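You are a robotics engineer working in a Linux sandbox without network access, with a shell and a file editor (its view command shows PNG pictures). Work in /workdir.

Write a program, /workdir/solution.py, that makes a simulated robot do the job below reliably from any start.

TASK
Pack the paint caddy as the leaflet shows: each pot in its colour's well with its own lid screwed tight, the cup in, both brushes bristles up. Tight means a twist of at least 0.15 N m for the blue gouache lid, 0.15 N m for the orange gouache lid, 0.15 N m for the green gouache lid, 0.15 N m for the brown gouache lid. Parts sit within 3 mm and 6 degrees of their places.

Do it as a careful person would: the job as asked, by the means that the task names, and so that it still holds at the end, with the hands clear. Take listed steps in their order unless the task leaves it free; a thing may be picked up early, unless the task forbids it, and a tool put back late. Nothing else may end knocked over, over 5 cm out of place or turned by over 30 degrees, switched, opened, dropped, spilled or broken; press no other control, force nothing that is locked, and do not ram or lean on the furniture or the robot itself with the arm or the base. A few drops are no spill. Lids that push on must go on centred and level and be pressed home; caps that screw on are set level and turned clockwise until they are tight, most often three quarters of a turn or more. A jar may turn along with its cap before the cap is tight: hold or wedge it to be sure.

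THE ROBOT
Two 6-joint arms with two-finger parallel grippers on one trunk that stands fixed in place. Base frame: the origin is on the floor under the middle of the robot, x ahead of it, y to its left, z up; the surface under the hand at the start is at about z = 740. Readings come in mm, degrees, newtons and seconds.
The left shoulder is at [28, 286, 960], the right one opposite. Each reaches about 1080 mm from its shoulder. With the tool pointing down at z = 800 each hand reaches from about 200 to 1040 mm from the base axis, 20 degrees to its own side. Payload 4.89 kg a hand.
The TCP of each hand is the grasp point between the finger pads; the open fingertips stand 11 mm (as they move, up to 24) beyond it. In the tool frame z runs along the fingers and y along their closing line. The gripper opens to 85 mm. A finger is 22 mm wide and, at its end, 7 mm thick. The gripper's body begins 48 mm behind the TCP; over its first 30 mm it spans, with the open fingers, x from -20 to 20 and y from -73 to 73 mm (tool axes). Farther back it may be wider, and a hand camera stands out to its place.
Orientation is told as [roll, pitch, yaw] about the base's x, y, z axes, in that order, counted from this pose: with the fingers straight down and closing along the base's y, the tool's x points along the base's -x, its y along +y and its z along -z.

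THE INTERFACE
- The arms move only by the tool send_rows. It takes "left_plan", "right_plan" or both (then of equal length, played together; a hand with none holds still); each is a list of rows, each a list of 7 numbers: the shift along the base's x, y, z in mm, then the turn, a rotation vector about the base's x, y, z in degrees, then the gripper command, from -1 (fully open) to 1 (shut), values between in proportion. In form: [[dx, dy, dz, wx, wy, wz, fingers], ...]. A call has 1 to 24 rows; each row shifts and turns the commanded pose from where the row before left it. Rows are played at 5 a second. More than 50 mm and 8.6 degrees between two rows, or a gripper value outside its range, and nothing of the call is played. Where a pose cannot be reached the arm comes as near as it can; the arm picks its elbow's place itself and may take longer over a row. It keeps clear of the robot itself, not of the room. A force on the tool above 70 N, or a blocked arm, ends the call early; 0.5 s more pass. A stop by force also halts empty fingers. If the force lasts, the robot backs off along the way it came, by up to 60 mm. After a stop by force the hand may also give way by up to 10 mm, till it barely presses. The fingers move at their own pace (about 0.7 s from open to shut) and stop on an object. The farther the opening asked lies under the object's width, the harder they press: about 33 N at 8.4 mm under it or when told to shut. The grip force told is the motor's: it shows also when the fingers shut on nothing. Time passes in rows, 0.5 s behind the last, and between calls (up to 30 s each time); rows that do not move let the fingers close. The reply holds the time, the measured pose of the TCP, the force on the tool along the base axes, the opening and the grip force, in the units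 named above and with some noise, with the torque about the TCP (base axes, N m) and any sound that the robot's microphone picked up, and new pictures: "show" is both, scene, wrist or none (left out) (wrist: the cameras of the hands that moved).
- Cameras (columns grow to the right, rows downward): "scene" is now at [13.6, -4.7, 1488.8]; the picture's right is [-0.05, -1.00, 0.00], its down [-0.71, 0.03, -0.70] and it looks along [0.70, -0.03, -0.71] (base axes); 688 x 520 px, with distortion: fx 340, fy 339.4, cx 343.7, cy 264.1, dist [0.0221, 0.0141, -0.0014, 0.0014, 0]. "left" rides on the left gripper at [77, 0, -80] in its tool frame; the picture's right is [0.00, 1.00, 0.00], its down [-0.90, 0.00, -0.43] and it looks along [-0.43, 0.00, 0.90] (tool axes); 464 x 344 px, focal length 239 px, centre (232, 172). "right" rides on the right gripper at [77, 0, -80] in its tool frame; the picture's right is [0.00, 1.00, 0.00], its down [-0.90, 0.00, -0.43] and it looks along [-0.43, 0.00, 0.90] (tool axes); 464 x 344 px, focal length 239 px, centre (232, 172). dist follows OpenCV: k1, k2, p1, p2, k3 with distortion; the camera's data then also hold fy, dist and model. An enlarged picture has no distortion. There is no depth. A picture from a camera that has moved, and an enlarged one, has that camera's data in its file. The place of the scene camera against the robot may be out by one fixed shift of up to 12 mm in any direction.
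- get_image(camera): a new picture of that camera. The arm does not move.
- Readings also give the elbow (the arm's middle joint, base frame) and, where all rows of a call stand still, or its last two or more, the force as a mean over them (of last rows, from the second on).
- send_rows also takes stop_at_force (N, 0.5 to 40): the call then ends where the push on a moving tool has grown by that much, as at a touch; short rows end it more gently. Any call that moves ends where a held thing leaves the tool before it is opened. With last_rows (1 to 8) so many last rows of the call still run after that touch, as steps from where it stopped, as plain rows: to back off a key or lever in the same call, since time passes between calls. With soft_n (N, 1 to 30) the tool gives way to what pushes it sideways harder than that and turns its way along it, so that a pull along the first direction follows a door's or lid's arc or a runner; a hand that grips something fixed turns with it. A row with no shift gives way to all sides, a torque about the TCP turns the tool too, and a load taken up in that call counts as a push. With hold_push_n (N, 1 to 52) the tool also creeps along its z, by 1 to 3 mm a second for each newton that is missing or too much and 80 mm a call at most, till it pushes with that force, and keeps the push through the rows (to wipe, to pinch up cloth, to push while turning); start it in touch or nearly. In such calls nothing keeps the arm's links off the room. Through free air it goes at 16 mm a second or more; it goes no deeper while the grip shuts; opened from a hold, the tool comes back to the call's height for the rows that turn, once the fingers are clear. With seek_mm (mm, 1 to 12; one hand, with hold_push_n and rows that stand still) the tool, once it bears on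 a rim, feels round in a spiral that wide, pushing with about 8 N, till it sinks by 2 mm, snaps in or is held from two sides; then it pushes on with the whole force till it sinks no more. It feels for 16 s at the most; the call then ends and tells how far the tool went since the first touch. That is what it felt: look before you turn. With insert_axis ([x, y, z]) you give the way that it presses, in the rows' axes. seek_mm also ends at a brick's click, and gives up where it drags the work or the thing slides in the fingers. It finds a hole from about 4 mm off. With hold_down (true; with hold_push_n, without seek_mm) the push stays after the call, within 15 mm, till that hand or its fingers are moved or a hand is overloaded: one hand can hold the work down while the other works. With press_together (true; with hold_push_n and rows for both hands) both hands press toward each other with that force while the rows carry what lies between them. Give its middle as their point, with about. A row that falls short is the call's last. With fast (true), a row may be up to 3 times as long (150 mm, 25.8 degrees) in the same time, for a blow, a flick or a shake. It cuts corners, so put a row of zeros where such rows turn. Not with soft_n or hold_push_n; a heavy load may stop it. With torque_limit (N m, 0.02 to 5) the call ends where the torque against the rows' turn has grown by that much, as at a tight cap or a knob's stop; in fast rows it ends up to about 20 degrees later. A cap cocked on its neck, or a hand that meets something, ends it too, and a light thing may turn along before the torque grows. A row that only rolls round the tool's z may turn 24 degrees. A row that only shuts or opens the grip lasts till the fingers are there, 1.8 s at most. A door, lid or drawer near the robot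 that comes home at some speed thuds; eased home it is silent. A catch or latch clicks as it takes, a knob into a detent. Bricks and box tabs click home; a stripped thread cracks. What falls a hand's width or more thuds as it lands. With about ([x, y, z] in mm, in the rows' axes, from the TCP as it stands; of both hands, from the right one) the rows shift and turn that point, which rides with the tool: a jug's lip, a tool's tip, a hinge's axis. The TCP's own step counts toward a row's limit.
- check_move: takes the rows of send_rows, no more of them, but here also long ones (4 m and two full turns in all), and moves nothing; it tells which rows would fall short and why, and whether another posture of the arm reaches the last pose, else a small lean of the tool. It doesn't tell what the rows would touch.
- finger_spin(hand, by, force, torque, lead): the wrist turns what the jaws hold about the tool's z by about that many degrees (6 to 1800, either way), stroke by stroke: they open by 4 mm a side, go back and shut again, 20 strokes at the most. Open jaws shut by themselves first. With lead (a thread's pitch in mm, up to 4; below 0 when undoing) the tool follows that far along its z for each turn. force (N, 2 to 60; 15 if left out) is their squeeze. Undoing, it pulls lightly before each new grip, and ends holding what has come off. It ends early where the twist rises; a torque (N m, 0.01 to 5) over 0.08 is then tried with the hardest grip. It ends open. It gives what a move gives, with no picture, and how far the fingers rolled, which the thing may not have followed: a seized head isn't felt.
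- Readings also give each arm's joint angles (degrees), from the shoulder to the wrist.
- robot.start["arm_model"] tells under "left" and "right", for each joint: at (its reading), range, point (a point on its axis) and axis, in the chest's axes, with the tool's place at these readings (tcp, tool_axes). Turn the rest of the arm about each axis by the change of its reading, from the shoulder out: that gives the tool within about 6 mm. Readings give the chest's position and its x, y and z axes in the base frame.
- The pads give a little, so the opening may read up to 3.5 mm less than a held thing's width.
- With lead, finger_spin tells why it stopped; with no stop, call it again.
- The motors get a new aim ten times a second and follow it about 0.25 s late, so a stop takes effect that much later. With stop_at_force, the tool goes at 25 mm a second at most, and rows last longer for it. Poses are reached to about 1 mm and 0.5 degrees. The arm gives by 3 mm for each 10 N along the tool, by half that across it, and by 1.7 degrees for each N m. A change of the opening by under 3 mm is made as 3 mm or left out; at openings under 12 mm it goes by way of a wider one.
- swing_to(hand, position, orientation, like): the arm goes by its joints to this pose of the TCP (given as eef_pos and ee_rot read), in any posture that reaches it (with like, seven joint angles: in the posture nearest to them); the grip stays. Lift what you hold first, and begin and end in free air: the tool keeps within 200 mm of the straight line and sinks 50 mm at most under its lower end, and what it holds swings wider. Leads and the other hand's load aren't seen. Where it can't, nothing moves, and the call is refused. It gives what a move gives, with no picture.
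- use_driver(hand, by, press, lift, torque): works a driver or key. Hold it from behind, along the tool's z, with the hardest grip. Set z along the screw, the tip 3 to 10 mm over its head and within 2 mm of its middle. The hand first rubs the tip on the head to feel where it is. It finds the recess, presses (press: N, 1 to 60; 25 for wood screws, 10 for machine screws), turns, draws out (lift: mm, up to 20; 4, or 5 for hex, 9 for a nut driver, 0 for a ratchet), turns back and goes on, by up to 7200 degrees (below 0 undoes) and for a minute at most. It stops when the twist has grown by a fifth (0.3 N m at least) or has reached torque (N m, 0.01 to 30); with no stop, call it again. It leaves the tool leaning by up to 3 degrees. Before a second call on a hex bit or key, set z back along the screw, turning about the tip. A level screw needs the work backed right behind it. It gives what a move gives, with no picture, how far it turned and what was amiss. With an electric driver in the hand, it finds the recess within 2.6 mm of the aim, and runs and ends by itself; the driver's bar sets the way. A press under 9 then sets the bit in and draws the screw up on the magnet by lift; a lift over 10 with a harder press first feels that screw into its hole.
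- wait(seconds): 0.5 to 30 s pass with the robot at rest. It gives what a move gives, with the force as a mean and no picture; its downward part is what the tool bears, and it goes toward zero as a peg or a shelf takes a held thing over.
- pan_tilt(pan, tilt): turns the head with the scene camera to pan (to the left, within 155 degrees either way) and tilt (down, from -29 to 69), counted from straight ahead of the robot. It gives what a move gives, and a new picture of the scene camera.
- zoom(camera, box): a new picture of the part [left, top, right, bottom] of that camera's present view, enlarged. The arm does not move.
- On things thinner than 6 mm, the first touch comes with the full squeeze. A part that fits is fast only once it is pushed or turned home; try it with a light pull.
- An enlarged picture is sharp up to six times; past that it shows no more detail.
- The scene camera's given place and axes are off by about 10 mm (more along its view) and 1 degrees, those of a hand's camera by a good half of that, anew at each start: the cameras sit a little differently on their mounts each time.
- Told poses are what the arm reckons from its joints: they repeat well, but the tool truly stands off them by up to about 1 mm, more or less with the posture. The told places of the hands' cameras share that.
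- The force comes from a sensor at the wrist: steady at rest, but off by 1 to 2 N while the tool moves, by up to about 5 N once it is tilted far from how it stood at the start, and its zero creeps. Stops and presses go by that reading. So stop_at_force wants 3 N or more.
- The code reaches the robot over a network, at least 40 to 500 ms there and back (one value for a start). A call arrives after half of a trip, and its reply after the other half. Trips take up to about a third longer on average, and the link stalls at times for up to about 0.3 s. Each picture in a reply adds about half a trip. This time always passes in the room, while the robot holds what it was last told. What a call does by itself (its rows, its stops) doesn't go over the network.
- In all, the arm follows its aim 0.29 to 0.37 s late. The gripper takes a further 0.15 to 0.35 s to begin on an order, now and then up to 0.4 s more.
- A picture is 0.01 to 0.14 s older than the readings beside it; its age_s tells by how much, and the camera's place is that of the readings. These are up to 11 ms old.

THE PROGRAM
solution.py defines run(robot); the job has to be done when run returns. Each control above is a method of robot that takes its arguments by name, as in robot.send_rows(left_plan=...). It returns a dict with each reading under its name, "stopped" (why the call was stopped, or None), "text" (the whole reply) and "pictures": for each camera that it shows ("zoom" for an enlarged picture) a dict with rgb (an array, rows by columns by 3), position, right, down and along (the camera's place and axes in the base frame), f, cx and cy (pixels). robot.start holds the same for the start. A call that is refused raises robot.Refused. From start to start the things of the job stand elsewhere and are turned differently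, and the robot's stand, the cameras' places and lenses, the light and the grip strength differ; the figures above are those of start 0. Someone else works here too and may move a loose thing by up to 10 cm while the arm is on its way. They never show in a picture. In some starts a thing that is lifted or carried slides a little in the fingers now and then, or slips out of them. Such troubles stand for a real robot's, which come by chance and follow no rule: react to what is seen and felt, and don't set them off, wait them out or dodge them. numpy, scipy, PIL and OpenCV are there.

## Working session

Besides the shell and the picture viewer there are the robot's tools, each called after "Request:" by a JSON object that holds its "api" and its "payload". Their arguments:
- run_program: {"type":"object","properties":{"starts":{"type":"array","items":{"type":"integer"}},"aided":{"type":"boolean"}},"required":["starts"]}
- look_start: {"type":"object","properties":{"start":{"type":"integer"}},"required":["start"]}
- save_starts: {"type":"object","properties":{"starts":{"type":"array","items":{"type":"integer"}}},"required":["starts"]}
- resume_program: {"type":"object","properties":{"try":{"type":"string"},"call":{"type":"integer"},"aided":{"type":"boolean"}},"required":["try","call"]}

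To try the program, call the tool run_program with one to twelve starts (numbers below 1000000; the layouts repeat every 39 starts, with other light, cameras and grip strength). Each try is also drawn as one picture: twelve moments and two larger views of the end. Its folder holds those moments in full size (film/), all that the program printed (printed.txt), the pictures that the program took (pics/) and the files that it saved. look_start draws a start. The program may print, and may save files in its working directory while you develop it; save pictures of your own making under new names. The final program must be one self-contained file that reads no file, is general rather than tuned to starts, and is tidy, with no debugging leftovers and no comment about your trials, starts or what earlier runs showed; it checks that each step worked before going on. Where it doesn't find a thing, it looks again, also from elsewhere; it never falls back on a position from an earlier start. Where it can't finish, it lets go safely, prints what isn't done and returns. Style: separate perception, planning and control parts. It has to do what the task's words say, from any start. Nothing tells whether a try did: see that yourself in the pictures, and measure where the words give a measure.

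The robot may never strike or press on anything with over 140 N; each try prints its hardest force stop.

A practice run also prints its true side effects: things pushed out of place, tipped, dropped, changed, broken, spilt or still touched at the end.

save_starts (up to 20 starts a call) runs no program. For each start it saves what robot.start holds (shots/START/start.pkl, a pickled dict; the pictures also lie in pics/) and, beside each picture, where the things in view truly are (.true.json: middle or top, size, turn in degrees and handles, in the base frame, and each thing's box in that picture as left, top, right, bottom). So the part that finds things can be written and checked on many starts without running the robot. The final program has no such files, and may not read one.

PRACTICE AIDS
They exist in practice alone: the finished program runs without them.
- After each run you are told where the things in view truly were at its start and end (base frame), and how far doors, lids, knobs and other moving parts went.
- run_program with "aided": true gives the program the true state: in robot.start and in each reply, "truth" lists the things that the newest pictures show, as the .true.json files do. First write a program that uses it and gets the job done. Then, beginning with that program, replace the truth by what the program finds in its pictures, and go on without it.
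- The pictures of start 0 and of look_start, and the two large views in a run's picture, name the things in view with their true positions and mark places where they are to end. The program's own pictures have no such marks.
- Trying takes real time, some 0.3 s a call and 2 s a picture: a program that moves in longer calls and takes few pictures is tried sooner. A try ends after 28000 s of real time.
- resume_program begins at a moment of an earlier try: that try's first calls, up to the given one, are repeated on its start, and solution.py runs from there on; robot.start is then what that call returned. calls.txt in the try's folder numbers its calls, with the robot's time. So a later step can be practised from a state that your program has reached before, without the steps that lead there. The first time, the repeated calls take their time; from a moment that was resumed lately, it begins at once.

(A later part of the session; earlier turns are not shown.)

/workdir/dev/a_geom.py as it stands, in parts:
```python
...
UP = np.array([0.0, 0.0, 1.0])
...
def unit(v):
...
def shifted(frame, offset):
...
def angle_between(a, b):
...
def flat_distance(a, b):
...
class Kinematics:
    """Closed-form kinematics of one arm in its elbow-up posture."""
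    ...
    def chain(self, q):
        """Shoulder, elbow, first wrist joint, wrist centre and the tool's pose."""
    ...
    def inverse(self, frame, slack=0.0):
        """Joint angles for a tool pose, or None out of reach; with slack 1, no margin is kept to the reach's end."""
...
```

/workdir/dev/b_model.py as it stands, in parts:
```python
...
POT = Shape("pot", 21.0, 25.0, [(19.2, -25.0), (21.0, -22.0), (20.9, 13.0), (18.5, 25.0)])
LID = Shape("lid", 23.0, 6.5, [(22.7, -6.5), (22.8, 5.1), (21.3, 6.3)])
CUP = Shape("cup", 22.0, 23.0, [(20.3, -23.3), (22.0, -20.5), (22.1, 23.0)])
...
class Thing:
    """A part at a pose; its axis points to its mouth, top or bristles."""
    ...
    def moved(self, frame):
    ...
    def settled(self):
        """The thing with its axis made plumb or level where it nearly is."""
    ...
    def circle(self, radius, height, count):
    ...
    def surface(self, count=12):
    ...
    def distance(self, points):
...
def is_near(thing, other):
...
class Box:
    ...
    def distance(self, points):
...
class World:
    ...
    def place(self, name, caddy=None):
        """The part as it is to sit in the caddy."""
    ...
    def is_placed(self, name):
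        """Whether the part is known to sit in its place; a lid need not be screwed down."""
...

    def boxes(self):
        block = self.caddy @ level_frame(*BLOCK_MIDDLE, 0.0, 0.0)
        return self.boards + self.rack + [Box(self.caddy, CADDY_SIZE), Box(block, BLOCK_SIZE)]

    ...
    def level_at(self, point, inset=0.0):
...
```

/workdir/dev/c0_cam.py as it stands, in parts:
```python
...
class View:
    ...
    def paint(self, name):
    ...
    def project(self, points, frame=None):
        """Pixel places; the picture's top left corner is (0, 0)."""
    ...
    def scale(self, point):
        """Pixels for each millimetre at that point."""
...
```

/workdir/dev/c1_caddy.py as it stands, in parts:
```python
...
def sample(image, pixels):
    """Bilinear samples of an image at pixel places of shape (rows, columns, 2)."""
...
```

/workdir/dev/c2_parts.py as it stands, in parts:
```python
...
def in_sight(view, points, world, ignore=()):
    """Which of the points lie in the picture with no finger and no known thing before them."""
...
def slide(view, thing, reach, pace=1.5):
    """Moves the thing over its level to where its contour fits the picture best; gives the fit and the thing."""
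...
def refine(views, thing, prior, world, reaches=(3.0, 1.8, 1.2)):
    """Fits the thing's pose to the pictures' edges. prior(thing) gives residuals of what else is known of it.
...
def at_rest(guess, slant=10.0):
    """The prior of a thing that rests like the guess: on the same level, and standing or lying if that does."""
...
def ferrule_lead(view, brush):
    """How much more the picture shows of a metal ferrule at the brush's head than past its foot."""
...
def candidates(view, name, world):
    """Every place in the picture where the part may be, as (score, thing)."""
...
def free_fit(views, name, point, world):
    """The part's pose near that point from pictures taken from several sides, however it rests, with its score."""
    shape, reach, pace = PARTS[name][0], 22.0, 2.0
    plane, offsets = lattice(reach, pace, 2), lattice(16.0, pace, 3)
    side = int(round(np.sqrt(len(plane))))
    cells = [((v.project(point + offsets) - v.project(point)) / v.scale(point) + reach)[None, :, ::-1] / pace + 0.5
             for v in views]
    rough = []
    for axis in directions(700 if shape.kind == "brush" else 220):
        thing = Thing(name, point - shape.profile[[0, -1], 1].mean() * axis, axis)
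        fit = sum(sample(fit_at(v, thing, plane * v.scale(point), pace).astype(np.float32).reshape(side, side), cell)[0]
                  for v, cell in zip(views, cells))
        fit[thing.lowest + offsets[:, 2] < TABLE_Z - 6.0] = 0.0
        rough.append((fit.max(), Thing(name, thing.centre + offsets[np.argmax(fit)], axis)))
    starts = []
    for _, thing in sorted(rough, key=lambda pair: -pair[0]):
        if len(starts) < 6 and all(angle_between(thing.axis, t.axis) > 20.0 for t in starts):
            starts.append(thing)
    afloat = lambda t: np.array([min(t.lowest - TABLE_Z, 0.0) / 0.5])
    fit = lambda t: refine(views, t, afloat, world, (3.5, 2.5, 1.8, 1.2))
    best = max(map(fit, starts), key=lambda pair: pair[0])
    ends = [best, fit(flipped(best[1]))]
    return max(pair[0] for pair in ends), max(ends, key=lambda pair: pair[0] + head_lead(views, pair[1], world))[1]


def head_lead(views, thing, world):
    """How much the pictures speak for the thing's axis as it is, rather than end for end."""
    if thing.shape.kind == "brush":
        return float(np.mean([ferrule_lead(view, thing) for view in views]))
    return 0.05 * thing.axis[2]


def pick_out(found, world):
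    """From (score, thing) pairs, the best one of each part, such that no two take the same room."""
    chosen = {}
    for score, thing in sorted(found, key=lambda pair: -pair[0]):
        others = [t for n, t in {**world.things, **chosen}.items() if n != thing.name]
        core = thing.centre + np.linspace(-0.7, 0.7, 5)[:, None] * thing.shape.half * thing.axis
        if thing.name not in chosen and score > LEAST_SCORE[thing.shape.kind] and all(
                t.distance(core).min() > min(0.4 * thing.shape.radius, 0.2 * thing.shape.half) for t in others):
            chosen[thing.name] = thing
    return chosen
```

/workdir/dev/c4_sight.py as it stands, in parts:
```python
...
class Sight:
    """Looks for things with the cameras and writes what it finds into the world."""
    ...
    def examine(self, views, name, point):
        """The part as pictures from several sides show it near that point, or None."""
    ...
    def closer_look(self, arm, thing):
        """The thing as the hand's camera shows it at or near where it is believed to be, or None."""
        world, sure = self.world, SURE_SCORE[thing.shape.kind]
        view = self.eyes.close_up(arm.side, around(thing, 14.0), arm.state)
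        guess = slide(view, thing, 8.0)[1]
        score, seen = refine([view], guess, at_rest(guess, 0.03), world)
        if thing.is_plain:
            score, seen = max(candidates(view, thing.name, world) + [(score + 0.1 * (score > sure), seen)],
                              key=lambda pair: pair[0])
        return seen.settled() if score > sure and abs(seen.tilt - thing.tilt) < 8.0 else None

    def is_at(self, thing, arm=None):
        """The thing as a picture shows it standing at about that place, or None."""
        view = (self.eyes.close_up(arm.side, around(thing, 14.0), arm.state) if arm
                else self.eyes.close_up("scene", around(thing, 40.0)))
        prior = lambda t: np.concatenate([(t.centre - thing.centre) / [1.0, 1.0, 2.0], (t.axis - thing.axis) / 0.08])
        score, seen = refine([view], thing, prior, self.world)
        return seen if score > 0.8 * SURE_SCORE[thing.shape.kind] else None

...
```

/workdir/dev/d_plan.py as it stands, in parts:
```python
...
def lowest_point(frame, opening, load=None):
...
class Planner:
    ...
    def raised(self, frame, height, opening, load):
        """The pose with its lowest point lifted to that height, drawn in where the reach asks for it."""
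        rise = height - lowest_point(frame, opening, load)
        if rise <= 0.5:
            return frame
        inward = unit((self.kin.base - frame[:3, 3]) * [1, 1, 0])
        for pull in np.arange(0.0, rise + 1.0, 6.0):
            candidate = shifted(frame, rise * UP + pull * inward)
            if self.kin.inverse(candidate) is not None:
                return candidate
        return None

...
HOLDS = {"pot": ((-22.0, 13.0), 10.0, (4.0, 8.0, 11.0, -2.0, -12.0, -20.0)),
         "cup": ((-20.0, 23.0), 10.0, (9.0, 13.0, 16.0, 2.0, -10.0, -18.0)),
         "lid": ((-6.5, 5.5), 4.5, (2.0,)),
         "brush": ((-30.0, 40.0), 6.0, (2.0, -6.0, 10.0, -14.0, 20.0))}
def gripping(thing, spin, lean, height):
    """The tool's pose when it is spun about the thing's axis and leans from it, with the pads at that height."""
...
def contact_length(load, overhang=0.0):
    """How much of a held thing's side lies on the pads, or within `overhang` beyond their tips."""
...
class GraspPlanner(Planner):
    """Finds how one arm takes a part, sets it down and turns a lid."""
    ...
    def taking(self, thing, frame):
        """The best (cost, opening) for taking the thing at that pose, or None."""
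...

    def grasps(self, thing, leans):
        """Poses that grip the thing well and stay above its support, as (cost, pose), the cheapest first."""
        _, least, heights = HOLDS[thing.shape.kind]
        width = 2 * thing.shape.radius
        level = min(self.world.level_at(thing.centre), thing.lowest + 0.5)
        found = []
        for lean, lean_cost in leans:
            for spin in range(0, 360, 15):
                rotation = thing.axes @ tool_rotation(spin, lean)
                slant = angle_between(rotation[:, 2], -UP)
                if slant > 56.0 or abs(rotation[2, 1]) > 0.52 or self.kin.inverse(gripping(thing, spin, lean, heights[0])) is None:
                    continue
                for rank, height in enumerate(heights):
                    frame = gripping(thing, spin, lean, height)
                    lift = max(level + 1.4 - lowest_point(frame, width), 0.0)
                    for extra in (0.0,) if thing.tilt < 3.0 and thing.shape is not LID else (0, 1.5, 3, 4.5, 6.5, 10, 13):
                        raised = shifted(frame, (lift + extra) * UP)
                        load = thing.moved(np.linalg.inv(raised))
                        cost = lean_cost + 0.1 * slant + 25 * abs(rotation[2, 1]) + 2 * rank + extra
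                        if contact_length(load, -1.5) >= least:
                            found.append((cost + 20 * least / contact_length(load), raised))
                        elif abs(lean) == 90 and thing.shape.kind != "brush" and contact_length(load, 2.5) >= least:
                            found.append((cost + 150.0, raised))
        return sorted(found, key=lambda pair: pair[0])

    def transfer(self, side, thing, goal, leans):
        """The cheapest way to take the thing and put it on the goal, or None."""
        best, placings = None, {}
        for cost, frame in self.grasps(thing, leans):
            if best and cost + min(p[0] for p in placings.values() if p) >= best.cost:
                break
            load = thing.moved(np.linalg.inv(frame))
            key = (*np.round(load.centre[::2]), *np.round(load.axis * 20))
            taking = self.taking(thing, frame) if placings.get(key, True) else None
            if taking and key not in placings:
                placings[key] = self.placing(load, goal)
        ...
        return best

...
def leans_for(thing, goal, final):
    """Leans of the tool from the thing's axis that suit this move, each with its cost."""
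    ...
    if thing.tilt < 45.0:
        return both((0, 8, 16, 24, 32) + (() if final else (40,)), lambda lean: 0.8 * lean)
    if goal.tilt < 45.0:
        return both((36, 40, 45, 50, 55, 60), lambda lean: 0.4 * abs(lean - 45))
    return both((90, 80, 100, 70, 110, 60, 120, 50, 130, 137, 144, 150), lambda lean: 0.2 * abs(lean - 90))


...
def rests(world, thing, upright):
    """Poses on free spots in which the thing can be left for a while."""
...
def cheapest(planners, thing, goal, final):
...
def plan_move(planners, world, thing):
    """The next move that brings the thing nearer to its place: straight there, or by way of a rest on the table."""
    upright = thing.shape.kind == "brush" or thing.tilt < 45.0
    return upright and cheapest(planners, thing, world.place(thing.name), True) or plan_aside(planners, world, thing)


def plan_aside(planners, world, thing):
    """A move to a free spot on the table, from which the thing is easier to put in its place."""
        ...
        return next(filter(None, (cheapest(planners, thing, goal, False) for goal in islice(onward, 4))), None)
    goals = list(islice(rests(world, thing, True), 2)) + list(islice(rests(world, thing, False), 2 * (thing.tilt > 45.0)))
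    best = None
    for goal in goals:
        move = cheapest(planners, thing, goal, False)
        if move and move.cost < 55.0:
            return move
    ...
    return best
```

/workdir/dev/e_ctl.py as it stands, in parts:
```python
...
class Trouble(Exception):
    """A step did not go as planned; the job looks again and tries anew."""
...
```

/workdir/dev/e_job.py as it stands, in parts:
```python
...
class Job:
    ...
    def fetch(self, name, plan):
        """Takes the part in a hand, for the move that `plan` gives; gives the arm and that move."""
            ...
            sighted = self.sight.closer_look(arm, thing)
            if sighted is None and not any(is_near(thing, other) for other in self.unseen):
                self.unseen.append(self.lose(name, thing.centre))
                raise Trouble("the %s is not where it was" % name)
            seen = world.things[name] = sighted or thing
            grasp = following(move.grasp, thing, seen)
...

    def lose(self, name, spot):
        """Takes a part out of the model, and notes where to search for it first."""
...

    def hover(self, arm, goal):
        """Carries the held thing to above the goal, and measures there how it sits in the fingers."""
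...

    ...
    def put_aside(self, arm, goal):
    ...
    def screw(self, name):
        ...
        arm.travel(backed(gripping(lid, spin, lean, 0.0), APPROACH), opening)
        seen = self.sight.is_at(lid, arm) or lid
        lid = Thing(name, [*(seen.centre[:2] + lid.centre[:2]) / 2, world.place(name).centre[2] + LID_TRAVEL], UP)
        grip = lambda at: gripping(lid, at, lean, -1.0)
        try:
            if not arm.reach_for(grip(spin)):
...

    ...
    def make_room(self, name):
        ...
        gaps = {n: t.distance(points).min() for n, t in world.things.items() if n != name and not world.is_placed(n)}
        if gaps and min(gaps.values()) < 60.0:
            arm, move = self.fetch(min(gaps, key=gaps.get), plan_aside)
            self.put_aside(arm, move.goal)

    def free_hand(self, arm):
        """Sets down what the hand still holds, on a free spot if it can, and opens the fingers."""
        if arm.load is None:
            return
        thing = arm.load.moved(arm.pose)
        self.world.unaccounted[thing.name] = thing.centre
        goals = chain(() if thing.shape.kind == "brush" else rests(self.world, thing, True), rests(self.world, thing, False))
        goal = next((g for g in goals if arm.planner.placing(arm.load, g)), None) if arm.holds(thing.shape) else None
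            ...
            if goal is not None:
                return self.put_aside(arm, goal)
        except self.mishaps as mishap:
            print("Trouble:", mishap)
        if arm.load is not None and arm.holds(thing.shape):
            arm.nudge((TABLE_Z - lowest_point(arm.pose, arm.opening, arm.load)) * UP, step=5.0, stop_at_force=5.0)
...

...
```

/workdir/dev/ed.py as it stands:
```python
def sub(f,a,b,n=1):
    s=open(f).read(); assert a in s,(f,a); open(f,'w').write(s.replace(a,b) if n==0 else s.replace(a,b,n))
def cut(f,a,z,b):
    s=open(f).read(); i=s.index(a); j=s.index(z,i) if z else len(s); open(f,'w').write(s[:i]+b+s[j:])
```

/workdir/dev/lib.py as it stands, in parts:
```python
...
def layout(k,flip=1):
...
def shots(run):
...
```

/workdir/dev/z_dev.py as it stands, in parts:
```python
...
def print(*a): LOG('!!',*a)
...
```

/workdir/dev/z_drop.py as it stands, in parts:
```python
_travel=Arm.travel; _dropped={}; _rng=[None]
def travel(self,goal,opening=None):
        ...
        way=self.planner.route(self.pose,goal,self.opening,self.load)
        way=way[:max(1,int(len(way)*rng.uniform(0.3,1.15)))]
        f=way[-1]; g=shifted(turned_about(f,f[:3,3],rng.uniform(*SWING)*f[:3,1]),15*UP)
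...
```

View /tmp/s.png

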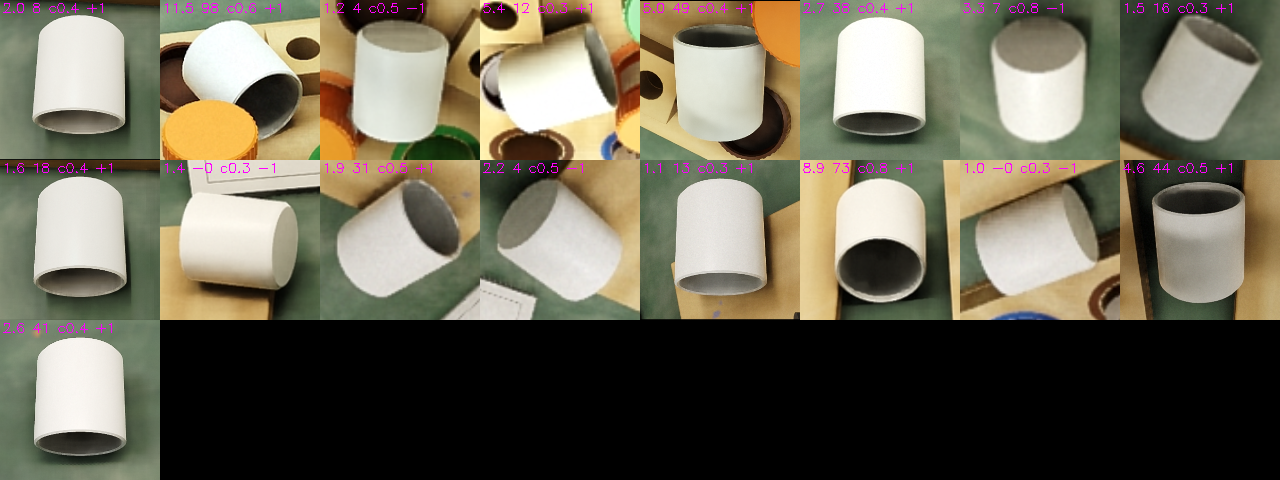

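```bash
cd /workdir/dev; python3 - <<'E'
from ed import *
cut('c2_parts.py','def head_lead(','def pick_out(','''def label_lead(view, pot):
    """How much more the picture shows of the white label above the pot's middle than below it."""
    bands = np.array([pot.circle(pot.shape.radius, height, 36) for height in (5, 7, 9, -5, -7, -9)])
    facing = unit(bands[0] - bands[0].mean(0)) @ unit(view.frame[:3, 3] - pot.centre) > 0.25
    white = sample(view.paint("white"), view.project(bands)) * facing
    return float(white[:3].sum() - white[3:].sum()) / (3 * max(facing.sum(), 8))


def hollow_lead(view, thing, world):
    """From -1 to 1, whether a cup or lid is open at the end where it should be; an open end has a bright rim."""
    facing = unit(view.frame[:3, 3] - thing.centre) @ thing.axis
    rings = np.array([thing.circle(thing.shape.radius - inset, np.sign(facing) * thing.shape.half, 32)
                      for inset in (5, 3, 2, 1, 0)])
    seen = in_sight(view, rings.reshape(-1, 3), world, (thing.name,)).reshape(len(rings), -1).all(0)
    if abs(facing) < 0.3 or seen.sum() < 9:
        return 0.0
    tone = cv2.GaussianBlur(view.tone.mean(-1), (0, 0), max(0.6 * view.scale(thing.centre), 0.6))
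    tone = sample(tone, view.project(rings[:, seen]))
    hollow = np.clip(np.median(tone[1:].max(0) - tone[0]) / tone[0].mean() / 0.12 - 1.0, -1.0, 1.0)
    return float(hollow * facing * abs(facing) * seen.mean() * (1 if thing.shape is CUP else -1))


def head_lead(view, thing, world):
    """How much the picture speaks for the thing's axis as it is, rather than end for end."""
    if thing.shape.kind == "brush":
        return ferrule_lead(view, thing)
    return label_lead(view, thing) if thing.shape is POT else hollow_lead(view, thing, world)


''')
sub('c2_parts.py','''    return max(pair[0] for pair in ends), max(ends, key=lambda pair: pair[0] + head_lead(views, pair[1], world))[1]
''','''    likelihood = lambda pair: pair[0] + 0.02 * pair[1].axis[2] + 0.2 * sum(head_lead(v, pair[1], world) for v in views)
    return max(pair[0] for pair in ends), max(ends, key=likelihood)[1]
''')
cut('c4_sight.py','        guess = slide(view, thing, 8.0)[1]','    def is_at','''        guess = slide(view, thing, 8.0)[1]
        found = [refine([view], guess, at_rest(guess, 0.03), world)]
        if thing.is_plain:
            rivals = candidates(view, thing.name, world)
        else:
            stays = lambda t: np.concatenate([(t.centre - thing.centre) / 0.5, at_rest(thing, 0.02)(t)])
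            rivals, found = found, [refine([view], thing, stays, world)]
        score, seen = max(rivals + [(s + 0.1 * (s > sure), t) for s, t in found], key=lambda pair: pair[0])
        if score < sure or abs(seen.tilt - thing.tilt) > 8.0 or head_lead(view, seen, world) < -0.2:
            return None
        return seen.settled()

''')
sub('d_plan.py','if self.kin.inverse(candidate) is not None:','if self.kin.inverse(candidate, 0.8) is not None:')
sub('d_plan.py','''"lid": ((-6.5, 5.5), 4.5, (2.0,)),''','''"lid": ((-6.5, 5.5), 4.5, (2.0, 6.0, 9.0, -6.0)),''')
cut('d_plan.py','    def grasps(','    def transfer(','''    def grasps(self, thing, leans):
        """Poses that grip the thing and stay above its support, as (cost, pose), the cheapest first."""
        _, least, heights = HOLDS[thing.shape.kind]
        width, top = 2 * thing.shape.radius, self.world.level_at(thing.centre)
        level = min(top, thing.lowest + 0.5)
        if thing.shape is LID and abs(thing.axis[2]) > 0.7:
            heights = (2.0 * np.sign(thing.axis[2]),)
        found = []
        for (lean, lean_cost), spin in product(leans, range(0, 360, 15)):
            frame = gripping(thing, spin, lean, heights[0])
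            slant = angle_between(frame[:3, 2], -UP)
            if slant > 56.0 or abs(frame[2, 1]) > 0.52 or self.kin.inverse(frame) is None:
                continue
            for rank, height in enumerate(heights):
                frame = gripping(thing, spin, lean, height)
                lifts = [max(z + 1.4 - lowest_point(frame, width), 0.0) for z in (level, top)]
                extras = (0.0,) if thing.tilt < 3.0 and thing.shape is not LID else (0, 1.5, 3, 4.5, 6.5, 10, 13)
                for extra in {*extras, lifts[1] - lifts[0]}:
                    raised = shifted(frame, (lifts[0] + extra) * UP)
                    load = thing.moved(np.linalg.inv(raised))
                    cost = lean_cost + 0.1 * slant + 25 * abs(frame[2, 1]) + 2 * rank + extra
                    if contact_length(load, -1.5) >= least:
                        found.append((cost + 20 * least / contact_length(load), raised))
                    elif (abs(lean) == 90 or thing.shape is LID) and thing.shape.kind != "brush" \\
                            and contact_length(load, 2.5) >= least:
                        found.append((cost + 190.0 - 40.0 * contact_length(load, 2.5) / least, raised))
        return sorted(found, key=lambda pair: pair[0])

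''')
sub('d_plan.py','''    upright = thing.shape.kind == "brush" or thing.tilt < 45.0
    return upright and cheapest(planners, thing, world.place(thing.name), True) or plan_aside(planners, world, thing)
''','''    place = world.place(thing.name)
    if world.in_the_way(thing.name):
        return None
    direct = cheapest(planners, thing, place, True) if thing.shape.kind == "brush" or thing.tilt < 45.0 else None
    return direct or plan_aside(planners, world, thing)
''')
sub('d_plan.py','''    if goal.tilt < 45.0:
        return both((36''','''    if goal.tilt < 45.0:
        return [] if thing.tilt > 120.0 else both((36''')
sub('d_plan.py','''    goals = list(islice(rests(world, thing, True), 2)) + list(islice(rests(world, thing, False), 2 * (thing.tilt > 45.0)))
''','''    goals = list(islice(rests(world, thing, True), 2))
    if thing.tilt > 45.0:
        onward = (goal for goal in rests(world, thing, False) if cheapest(planners, goal, goals[0], False))
        goals = chain(goals, islice(onward, 5 if thing.tilt > 120.0 else 2))
''')
sub('b_model.py','''    def boxes(self):''','''    def in_the_way(self, name):
        """The loose parts that lie in or over this one's place."""
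        column = np.vstack([self.place(name).surface() + rise * UP for rise in (0.0, 20.0, 40.0)])
        column = np.vstack([column, (column + self.place(name).centre) / 2])
        return [n for n, t in self.things.items() if n != name and not self.is_placed(n) and t.distance(column).min() < 1.0]

    def boxes(self):''')
sub('e_job.py','''            if sighted is None and not any(is_near(thing, other) for other in self.unseen):
                self.unseen.append(self.lose(name, thing.centre))
                raise Trouble("the %s is not where it was" % name)
''','''            if sighted is None:
                self.doubt(thing)
''')
sub('e_job.py','''    def hover(''','''    def doubt(self, thing):
        """A hand's camera doesn't show the thing: it is searched for anew, unless a search has already led back here."""
        if not any(is_near(thing, other) for other in self.unseen):
            self.unseen.append(thing)
            self.lose(thing.name, thing.centre)
            raise Trouble("the %s is not where it was" % thing.name)

    def hover(''')
sub('e_job.py','''        seen = self.sight.is_at(lid, arm) or lid
        lid = Thing(name, [*(seen.centre[:2] + lid.centre[:2]) / 2,''','''        seen = self.sight.is_at(lid, arm)
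        if seen is None:
            self.doubt(lid)
        lid = Thing(name, [*((seen or lid).centre[:2] + lid.centre[:2]) / 2,''')
sub('e_job.py','''        if gaps and min(gaps.values()) < 60.0:
            arm, move = self.fetch(min(gaps, key=gaps.get), plan_aside)
            self.put_aside(arm, move.goal)
''','''        for other in world.in_the_way(name) or sorted((n for n in gaps if gaps[n] < 60.0), key=gaps.get):
            with suppress(Blocked):
                arm, move = self.fetch(other, plan_aside)
                return self.put_aside(arm, move.goal)
''')
sub('e_job.py','''        if arm.load is None:
            return
        thing = arm.load.moved(arm.pose)
        self.world.unaccounted[thing.name] = thing.centre
''','''        if arm.load is None:
            return
        thing = arm.load.moved(arm.pose)
        self.lose(thing.name, thing.centre)
''')
sub('e_job.py','''                return self.put_aside(arm, goal)
        except''','''                self.put_aside(arm, goal)
                self.lose(thing.name, goal.centre)
                return
        except''')
sub('z_drop.py','''        way=way[:max''','''        if way is None: return _travel(self,goal,opening)
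        way=way[:max''')
E
cat > t28.py <<'E'
from lib import *
import time
# re-run examine offline and plan the recovery
for run in sys.argv[1:]:
    S=[s for s in shots(run) if s['tag']=='examine']; G={}; seen=set()
    for s in S: G.setdefault(s['n'],[]).append(s)
    st=pickle.load(open('/workdir/shots/%d/start.pkl'%(int(run.split('start')[1])%39),'rb'))
    for n,g in G.items():
        s=g[0]; W=s['world']; name=s['name']; q=s['T'][name]; key=(name,tuple(np.round(np.array(q['centre'])/8)))
        if key in seen or q['tilt']<3: continue
        seen.add(key); t0=time.time(); t=Sight(None,W).examine([x['view'] for x in g],name,s['point']); t1=time.time()
        if t is None: print(run,n,name,None); continue
        P={k:GraspPlanner(Kinematics(st,k),W) for k in('left','right')}; out=[]; e=(t.centre-q['centre'],t.tilt,t.centre[2])
        for k in range(4):
            W.things[name]=t; m=plan_move(P,W,t)
            if m is None: out.append('NONE'); break
            out.append('%s%.0f>t%.0f'%(m.side[0],m.cost,m.goal.tilt))
            if flat_distance(m.goal.centre,W.place(name).centre)<1: break
            t=m.goal
        print(run[4:],n,name,e[0].round(1),'tilt %.0f/%.0f z %.0f'%(e[1],q['tilt'],e[2]),*out,'%.0fs %.0fs'%(t1-t0,time.time()-t1))
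E
OMP_NUM_THREADS=1 timeout 560 python3 t28.py 016_start0 016_start8 016_start11
```

```text
start0 64 brown pot [-0.3 -1.3  0. ] tilt 90/90 z 773 r21>t0 l10>t0 8s 1s
start0 118 blue pot [ 0.2 -0.8  0. ] tilt 90/90 z 761 r37>t0 l10>t0 8s 3s
start0 172 orange pot [-0.5 -1.3  0.8] tilt 64/64 z 776 l26>t0 l10>t0 3s 3sTraceback (most recent call last):
  File "/workdir/dev/t28.py", line 15, in <module>
    W.things[name]=t; m=plan_move(P,W,t)
                        ~~~~~~~~~^^^^^^^
  File "<string>", line 1591, in plan_move
  File "<string>", line 1604, in plan_aside
  File "<string>", line 1601, in <genexpr>
TypeError: 'itertools.chain' object is not subscriptable
```

```bash
cd /workdir/dev; python3 - <<'E'
from ed import *
sub('d_plan.py','''    goals = list(islice(rests(world, thing, True), 2))
    if thing.tilt > 45.0:
        onward = (goal for goal in rests(world, thing, False) if cheapest(planners, goal, goals[0], False))
        goals = chain(goals, islice(onward, 5 if thing.tilt > 120.0 else 2))
''','''    goals = upright = list(islice(rests(world, thing, True), 2))
    if thing.tilt > 45.0:
        onward = (goal for goal in rests(world, thing, False) if cheapest(planners, goal, upright[0], False))
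        goals = chain(upright, islice(onward, 5 if thing.tilt > 120.0 else 2))
''')
E
OMP_NUM_THREADS=1 timeout 570 python3 t28.py 016_start0 016_start8 016_start11 | tail -n +4
```

```text
(no output)
```

```bash
cd /workdir/dev; pkill -f t28.py; OMP_NUM_THREADS=1 timeout 300 python3 -u t28.py 016_start0 2>&1 | cut -c1-150
```

```text
start0 64 brown pot [-0.3 -1.3  0. ] tilt 90/90 z 773 r21>t0 l10>t0 8s 1s
start0 118 blue pot [ 0.2 -0.8  0. ] tilt 90/90 z 761 r37>t0 l10>t0 7s 3s
start0 172 orange pot [-0.5 -1.3  0.8] tilt 64/64 z 776 l26>t0 l10>t0 3s 3s
start0 264 brown lid [ 0.3  0.  -1.4] tilt 161/157 z 760 NONE 8s 129s
```

```bash
cd /workdir/dev; cat > t29.py <<'E'
from lib import *
import time
st,W=layout(0); P={k:GraspPlanner(Kinematics(st,k),W) for k in('left','right')}
lid=W.things.pop('blue lid'); up=next(rests(W,lid,True)); down=Thing(lid.name,up.centre,-UP)
for g in list(rests(W,lid,False))[:8]:
    out=[]
    for a,b in((down,g),(g,up)):
        t0=time.time(); m=cheapest(P,a,b,False); out.append((m and (m.side,round(m.cost),round(angle_between(m.grasp[:3,2],-a.axis)),contact_length(a.moved(np.linalg.inv(m.grasp)))),round(time.time()-t0,1)))
    print(g.axis.round(1),out,flush=True)
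E
OMP_NUM_THREADS=1 timeout 300 python3 -u t29.py
```

```text
[-1.  0.  0.] [(('right', 27, 137, np.float64(11.5)), 0.4), (None, 4.8)]
[-0.8  0.6  0. ] [(('right', 27, 137, np.float64(11.5)), 0.5), (None, 4.1)]
[-0.8 -0.6  0. ] [(('right', 27, 137, np.float64(11.5)), 0.6), (None, 4.7)]
[-0.2  1.   0. ] [(('right', 28, 137, np.float64(11.5)), 0.6), (None, 4.9)]
[-0.2 -1.   0. ] [(('right', 28, 137, np.float64(11.5)), 0.5), (None, 3.5)]
[0.6 0.8 0. ] [(('right', 27, 130, np.float64(10.5)), 0.5), (None, 4.5)]
[ 0.6 -0.8  0. ] [(('left', 27, 130, np.float64(10.5)), 0.5), (None, 2.2)]
[1. 0. 0.] [(('right', 26, 130, np.float64(10.5)), 0.5), (None, 3.1)]
```

```bash
cd /workdir/dev; python3 - <<'E'
from ed import *
sub('d_plan.py','(2.0, 6.0, 9.0, -6.0)','(2.0, 10.5, 12.0, -10.5)')
cut('d_plan.py','def plan_aside(',None,'''def can_take(planners, thing, goal):
    """Whether any hand has room for a grasp that suits a move to such a goal."""
    leans = leans_for(thing, goal, False)
    return any(p.taking(thing, frame) for p in planners.values() for _, frame in p.grasps(thing, leans))


def plan_aside(planners, world, thing):
    """A move to a free spot on the table, from which the thing is easier to put in its place."""
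    is_brush = thing.shape.kind == "brush"
    upright, lying = list(islice(rests(world, thing, True), 2 * (not is_brush))), list(rests(world, thing, False))
    goals = upright if upright and can_take(planners, thing, upright[0]) else []
    if lying and (is_brush or thing.tilt > 45.0) and can_take(planners, thing, lying[0]):
        after = world.place(thing.name) if is_brush else upright[0]
        goals = chain(goals, islice((goal for goal in lying if cheapest(planners, goal, after, is_brush)), 6))
    best = None
    for goal in goals:
        move = cheapest(planners, thing, goal, False)
        if move and (move.cost < 55.0 or is_brush):
            return move
        best = move if move and (best is None or move.cost < best.cost - 15.0) else best
    return best
''')
E
OMP_NUM_THREADS=1 timeout 100 python3 -u t29.py | head -3;  sed -i "s/if key in seen or q\['tilt'\]<3:/if key in seen or q['tilt']<3 or 'pot' in name:/" t28.py; OMP_NUM_THREADS=1 timeout 450 python3 -u t28.py 016_start0 016_start8 016_start11 2>&1 | cut -c1-150
```

```text
[-1.  0.  0.] [(('right', 27, 137, np.float64(11.5)), 0.4), (('left', 24, 45, np.float64(10.5)), 0.6)]
[-0.8  0.6  0. ] [(('right', 27, 137, np.float64(11.5)), 0.5), (('right', 23, 45, np.float64(10.5)), 0.5)]
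[-0.8 -0.6  0. ] [(('right', 27, 137, np.float64(11.5)), 0.5), (('left', 22, 45, np.float64(10.5)), 0.4)]
start0 264 brown lid [ 0.3  0.  -1.4] tilt 161/157 z 760 r232>t90 l24>t0 r12>t0 8s 13s
start0 289 blue lid [-1.  -1.   0.8] tilt 180/180 z 767 r71>t90 l24>t0 r12>t0 9s 10s
start0 403 green lid [ 0.  -1.1 -0. ] tilt 37/36 z 759 r30>t0 9s 2s
start0 474 blue lid [-0.1 -1.1  0.4] tilt 180/180 z 802 l34>t90 l24>t0 l12>t0 3s 4s
start0 802 cup [-0.1  0.1  0.3] tilt 90/90 z 782 NONE 7s 0s
start0 1124 thick brush [-0.3 -1.5  0. ] tilt 90/90 z 748 l23>t0 6s 1s
start0 1168 thin brush [0.6 0.7 0. ] tilt 90/90 z 746 l28>t0 6s 0s
start8 293 blue lid [ 0.5 -0.2 -0.3] tilt 29/28 z 757 r32>t0 3s 2s
start8 315 blue lid [ 0.6  0.2 -0.2] tilt 32/34 z 758 r35>t0 3s 2s
start8 417 green lid [ 0.6 -0.6 -0.5] tilt 158/158 z 755 r38>t90 l24>t0 r12>t0 9s 4s
start8 475 blue lid [-0.4  1.5  0.5] tilt 180/180 z 746 r26>t90 l24>t0 r12>t0 3s 2s
start8 531 blue lid [-0.5  0.3  1. ] tilt 180/180 z 803 l39>t90 l24>t0 l12>t0 3s 3s
start8 636 green lid [ 1.1 -0.2  0.3] tilt 180/180 z 802 r35>t90 l24>t0 r12>t0 3s 3s
start8 1033 cup [-0.2  1.5  0. ] tilt 90/89 z 774 l44>t0 r10>t0 6s 1s
start8 1066 cup [-0.6  1.   0. ] tilt 90/90 z 762 l124>t90 r20>t0 r10>t0 6s 24s
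start8 1135 thick brush [0.4 0.3 0. ] tilt 90/90 z 748 l23>t0 5s 0s
start11 396 green lid [ 0.4  0.5 -0.4] tilt 24/28 z 776 r33>t0 5s 2s
start11 461 cup [ 0.8 -0.2  1.3] tilt 93/90 z 763 r22>t0 r10>t0 5s 1s
start11 522 thick brush [0.1 0.3 0. ] tilt 90/90 z 760 r55>t90 l23>t0 5s 3s
start11 574 thick brush [0.3 0.4 0. ] tilt 90/90 z 748 l23>t0 5s 1sTraceback (most recent call last):
  File "/workdir/dev/t29.py", line 9, in <module>
    print(g.axis.round(1),out,flush=True)
    ~~~~~^^^^^^^^^^^^^^^^^^^^^^^^^^^^^^^^
BrokenPipeError: [Errno 32] Broken pipe
```

```bash
cd /workdir/dev; ls -la; cat build.sh; wc -l *.py; ls ../runs | tail -20
```

```text
total 320
drwxr-xr-x 2 agent agent  4096 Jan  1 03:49 .
drwxr-xr-x 8 agent agent  4096 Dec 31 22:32 ..
-rw-r--r-- 1 agent agent  6070 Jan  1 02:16 a_geom.py
-rw-r--r-- 1 agent agent 10090 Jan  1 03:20 b_model.py
-rwxr-xr-x 1 agent agent   149 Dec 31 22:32 build.sh
-rw-r--r-- 1 agent agent  5192 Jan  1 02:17 c0_cam.py
-rw-r--r-- 1 agent agent  2050 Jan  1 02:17 c0b_paint.py
-rw-r--r-- 1 agent agent 10242 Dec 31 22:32 c1_caddy.py
-rw-r--r-- 1 agent agent 18589 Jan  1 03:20 c2_parts.py
-rw-r--r-- 1 agent agent  3573 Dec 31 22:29 c3_bench.py
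-rw-r--r-- 1 agent agent  9037 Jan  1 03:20 c4_sight.py
-rw-r--r-- 1 agent agent  2776 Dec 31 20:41 collect.py
-rw-r--r-- 1 agent agent 19292 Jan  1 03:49 d_plan.py
-rw-r--r-- 1 agent agent  1274 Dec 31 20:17 e1.py
-rw-r--r-- 1 agent agent  1623 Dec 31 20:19 e2.py
-rw-r--r-- 1 agent agent   558 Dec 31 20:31 e3.py
-rw-r--r-- 1 agent agent   603 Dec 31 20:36 e4.py
-rw-r--r-- 1 agent agent  8377 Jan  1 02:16 e_ctl.py
-rw-r--r-- 1 agent agent 17323 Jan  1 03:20 e_job.py
-rw-r--r-- 1 agent agent   247 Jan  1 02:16 ed.py
-rw-r--r-- 1 agent agent  1478 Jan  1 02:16 lg.py
-rw-r--r-- 1 agent agent  4393 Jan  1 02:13 lib.py
-rw-r--r-- 1 agent agent   976 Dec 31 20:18 m1.py
-rw-r--r-- 1 agent agent  1607 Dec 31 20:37 m2.py
-rw-r--r-- 1 agent agent   819 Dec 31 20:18 mont.py
-rw-r--r-- 1 agent agent   185 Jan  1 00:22 sh.py
-rw-r--r-- 1 agent agent   783 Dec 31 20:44 t1.py
-rw-r--r-- 1 agent agent   861 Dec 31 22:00 t10.py
-rw-r--r-- 1 agent agent   762 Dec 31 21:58 t11.py
-rw-r--r-- 1 agent agent  1550 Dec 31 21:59 t12.py
-rw-r--r-- 1 agent agent   912 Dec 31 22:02 t13.py
-rw-r--r-- 1 agent agent  1842 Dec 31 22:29 t14.py
-rw-r--r-- 1 agent agent  1623 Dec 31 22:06 t15.py
-rw-r--r-- 1 agent agent  1220 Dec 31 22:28 t16.py
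-rw-r--r-- 1 agent agent   574 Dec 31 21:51 t2.py
-rw-r--r-- 1 agent agent   488 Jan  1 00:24 t20.py
-rw-r--r-- 1 agent agent  1032 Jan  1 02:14 t21.py
-rw-r--r-- 1 agent agent   609 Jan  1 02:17 t22.py
-rw-r--r-- 1 agent agent   704 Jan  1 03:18 t23.py
-rw-r--r-- 1 agent agent   664 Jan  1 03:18 t24.py
-rw-r--r-- 1 agent agent  1850 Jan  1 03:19 t25.py
-rw-r--r-- 1 agent agent   676 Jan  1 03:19 t26.py
-rw-r--r-- 1 agent agent   683 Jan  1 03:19 t27.py
-rw-r--r-- 1 agent agent  1245 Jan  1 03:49 t28.py
-rw-r--r-- 1 agent agent   536 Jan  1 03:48 t29.py
-rw-r--r-- 1 agent agent   412 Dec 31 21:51 t3.py
-rw-r--r-- 1 agent agent  1318 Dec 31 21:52 t4.py
-rw-r--r-- 1 agent agent  1241 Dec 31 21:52 t5.py
-rw-r--r-- 1 agent agent   344 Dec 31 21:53 t6.py
-rw-r--r-- 1 agent agent   782 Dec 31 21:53 t7.py
-rw-r--r-- 1 agent agent  3210 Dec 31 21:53 t8.py
-rw-r--r-- 1 agent agent   637 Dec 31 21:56 t9.py
-rw-r--r-- 1 agent agent   356 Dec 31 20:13 truth.py
-rw-r--r-- 1 agent agent  2996 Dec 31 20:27 x_lib.py
-rw-r--r-- 1 agent agent  4541 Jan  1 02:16 z_dev.py
-rw-r--r-- 1 agent agent  1176 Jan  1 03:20 z_drop.py
#!/bin/bash
cd /workdir/dev; cat $(ls [a-e]*_*.py | LC_ALL=C sort) $* > ../solution.py; python3 -m py_compile ../solution.py && wc -l ../solution.py
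   156 a_geom.py
   214 b_model.py
   111 c0_cam.py
    34 c0b_paint.py
   189 c1_caddy.py
   330 c2_parts.py
    60 c3_bench.py
   164 c4_sight.py
    42 collect.py
   356 d_plan.py
    19 e1.py
    17 e2.py
     6 e3.py
     9 e4.py
   191 e_ctl.py
   376 e_job.py
     4 ed.py
    26 lg.py
    77 lib.py
    17 m1.py
    29 m2.py
    14 mont.py
     4 sh.py
    13 t1.py
    16 t10.py
    10 t11.py
    33 t12.py
    16 t13.py
    28 t14.py
    23 t15.py
    14 t16.py
    10 t2.py
     8 t20.py
    17 t21.py
    10 t22.py
    11 t23.py
    12 t24.py
    25 t25.py
     8 t26.py
    12 t27.py
    20 t28.py
     9 t29.py
    10 t3.py
    24 t4.py
    23 t5.py
     6 t6.py
    15 t7.py
    47 t8.py
    12 t9.py
     7 truth.py
    45 x_lib.py
    67 z_dev.py
    18 z_drop.py
  3014 total
011_start19
011_start28
011_start29
011_start3
011_start32
011_start36
011_start37
011_start5
011_start50
011_start8
012_start4
013_start4
014_start4
015_start11
015_start2
015_start4
015_start5
016_start0
016_start11
016_start8
```

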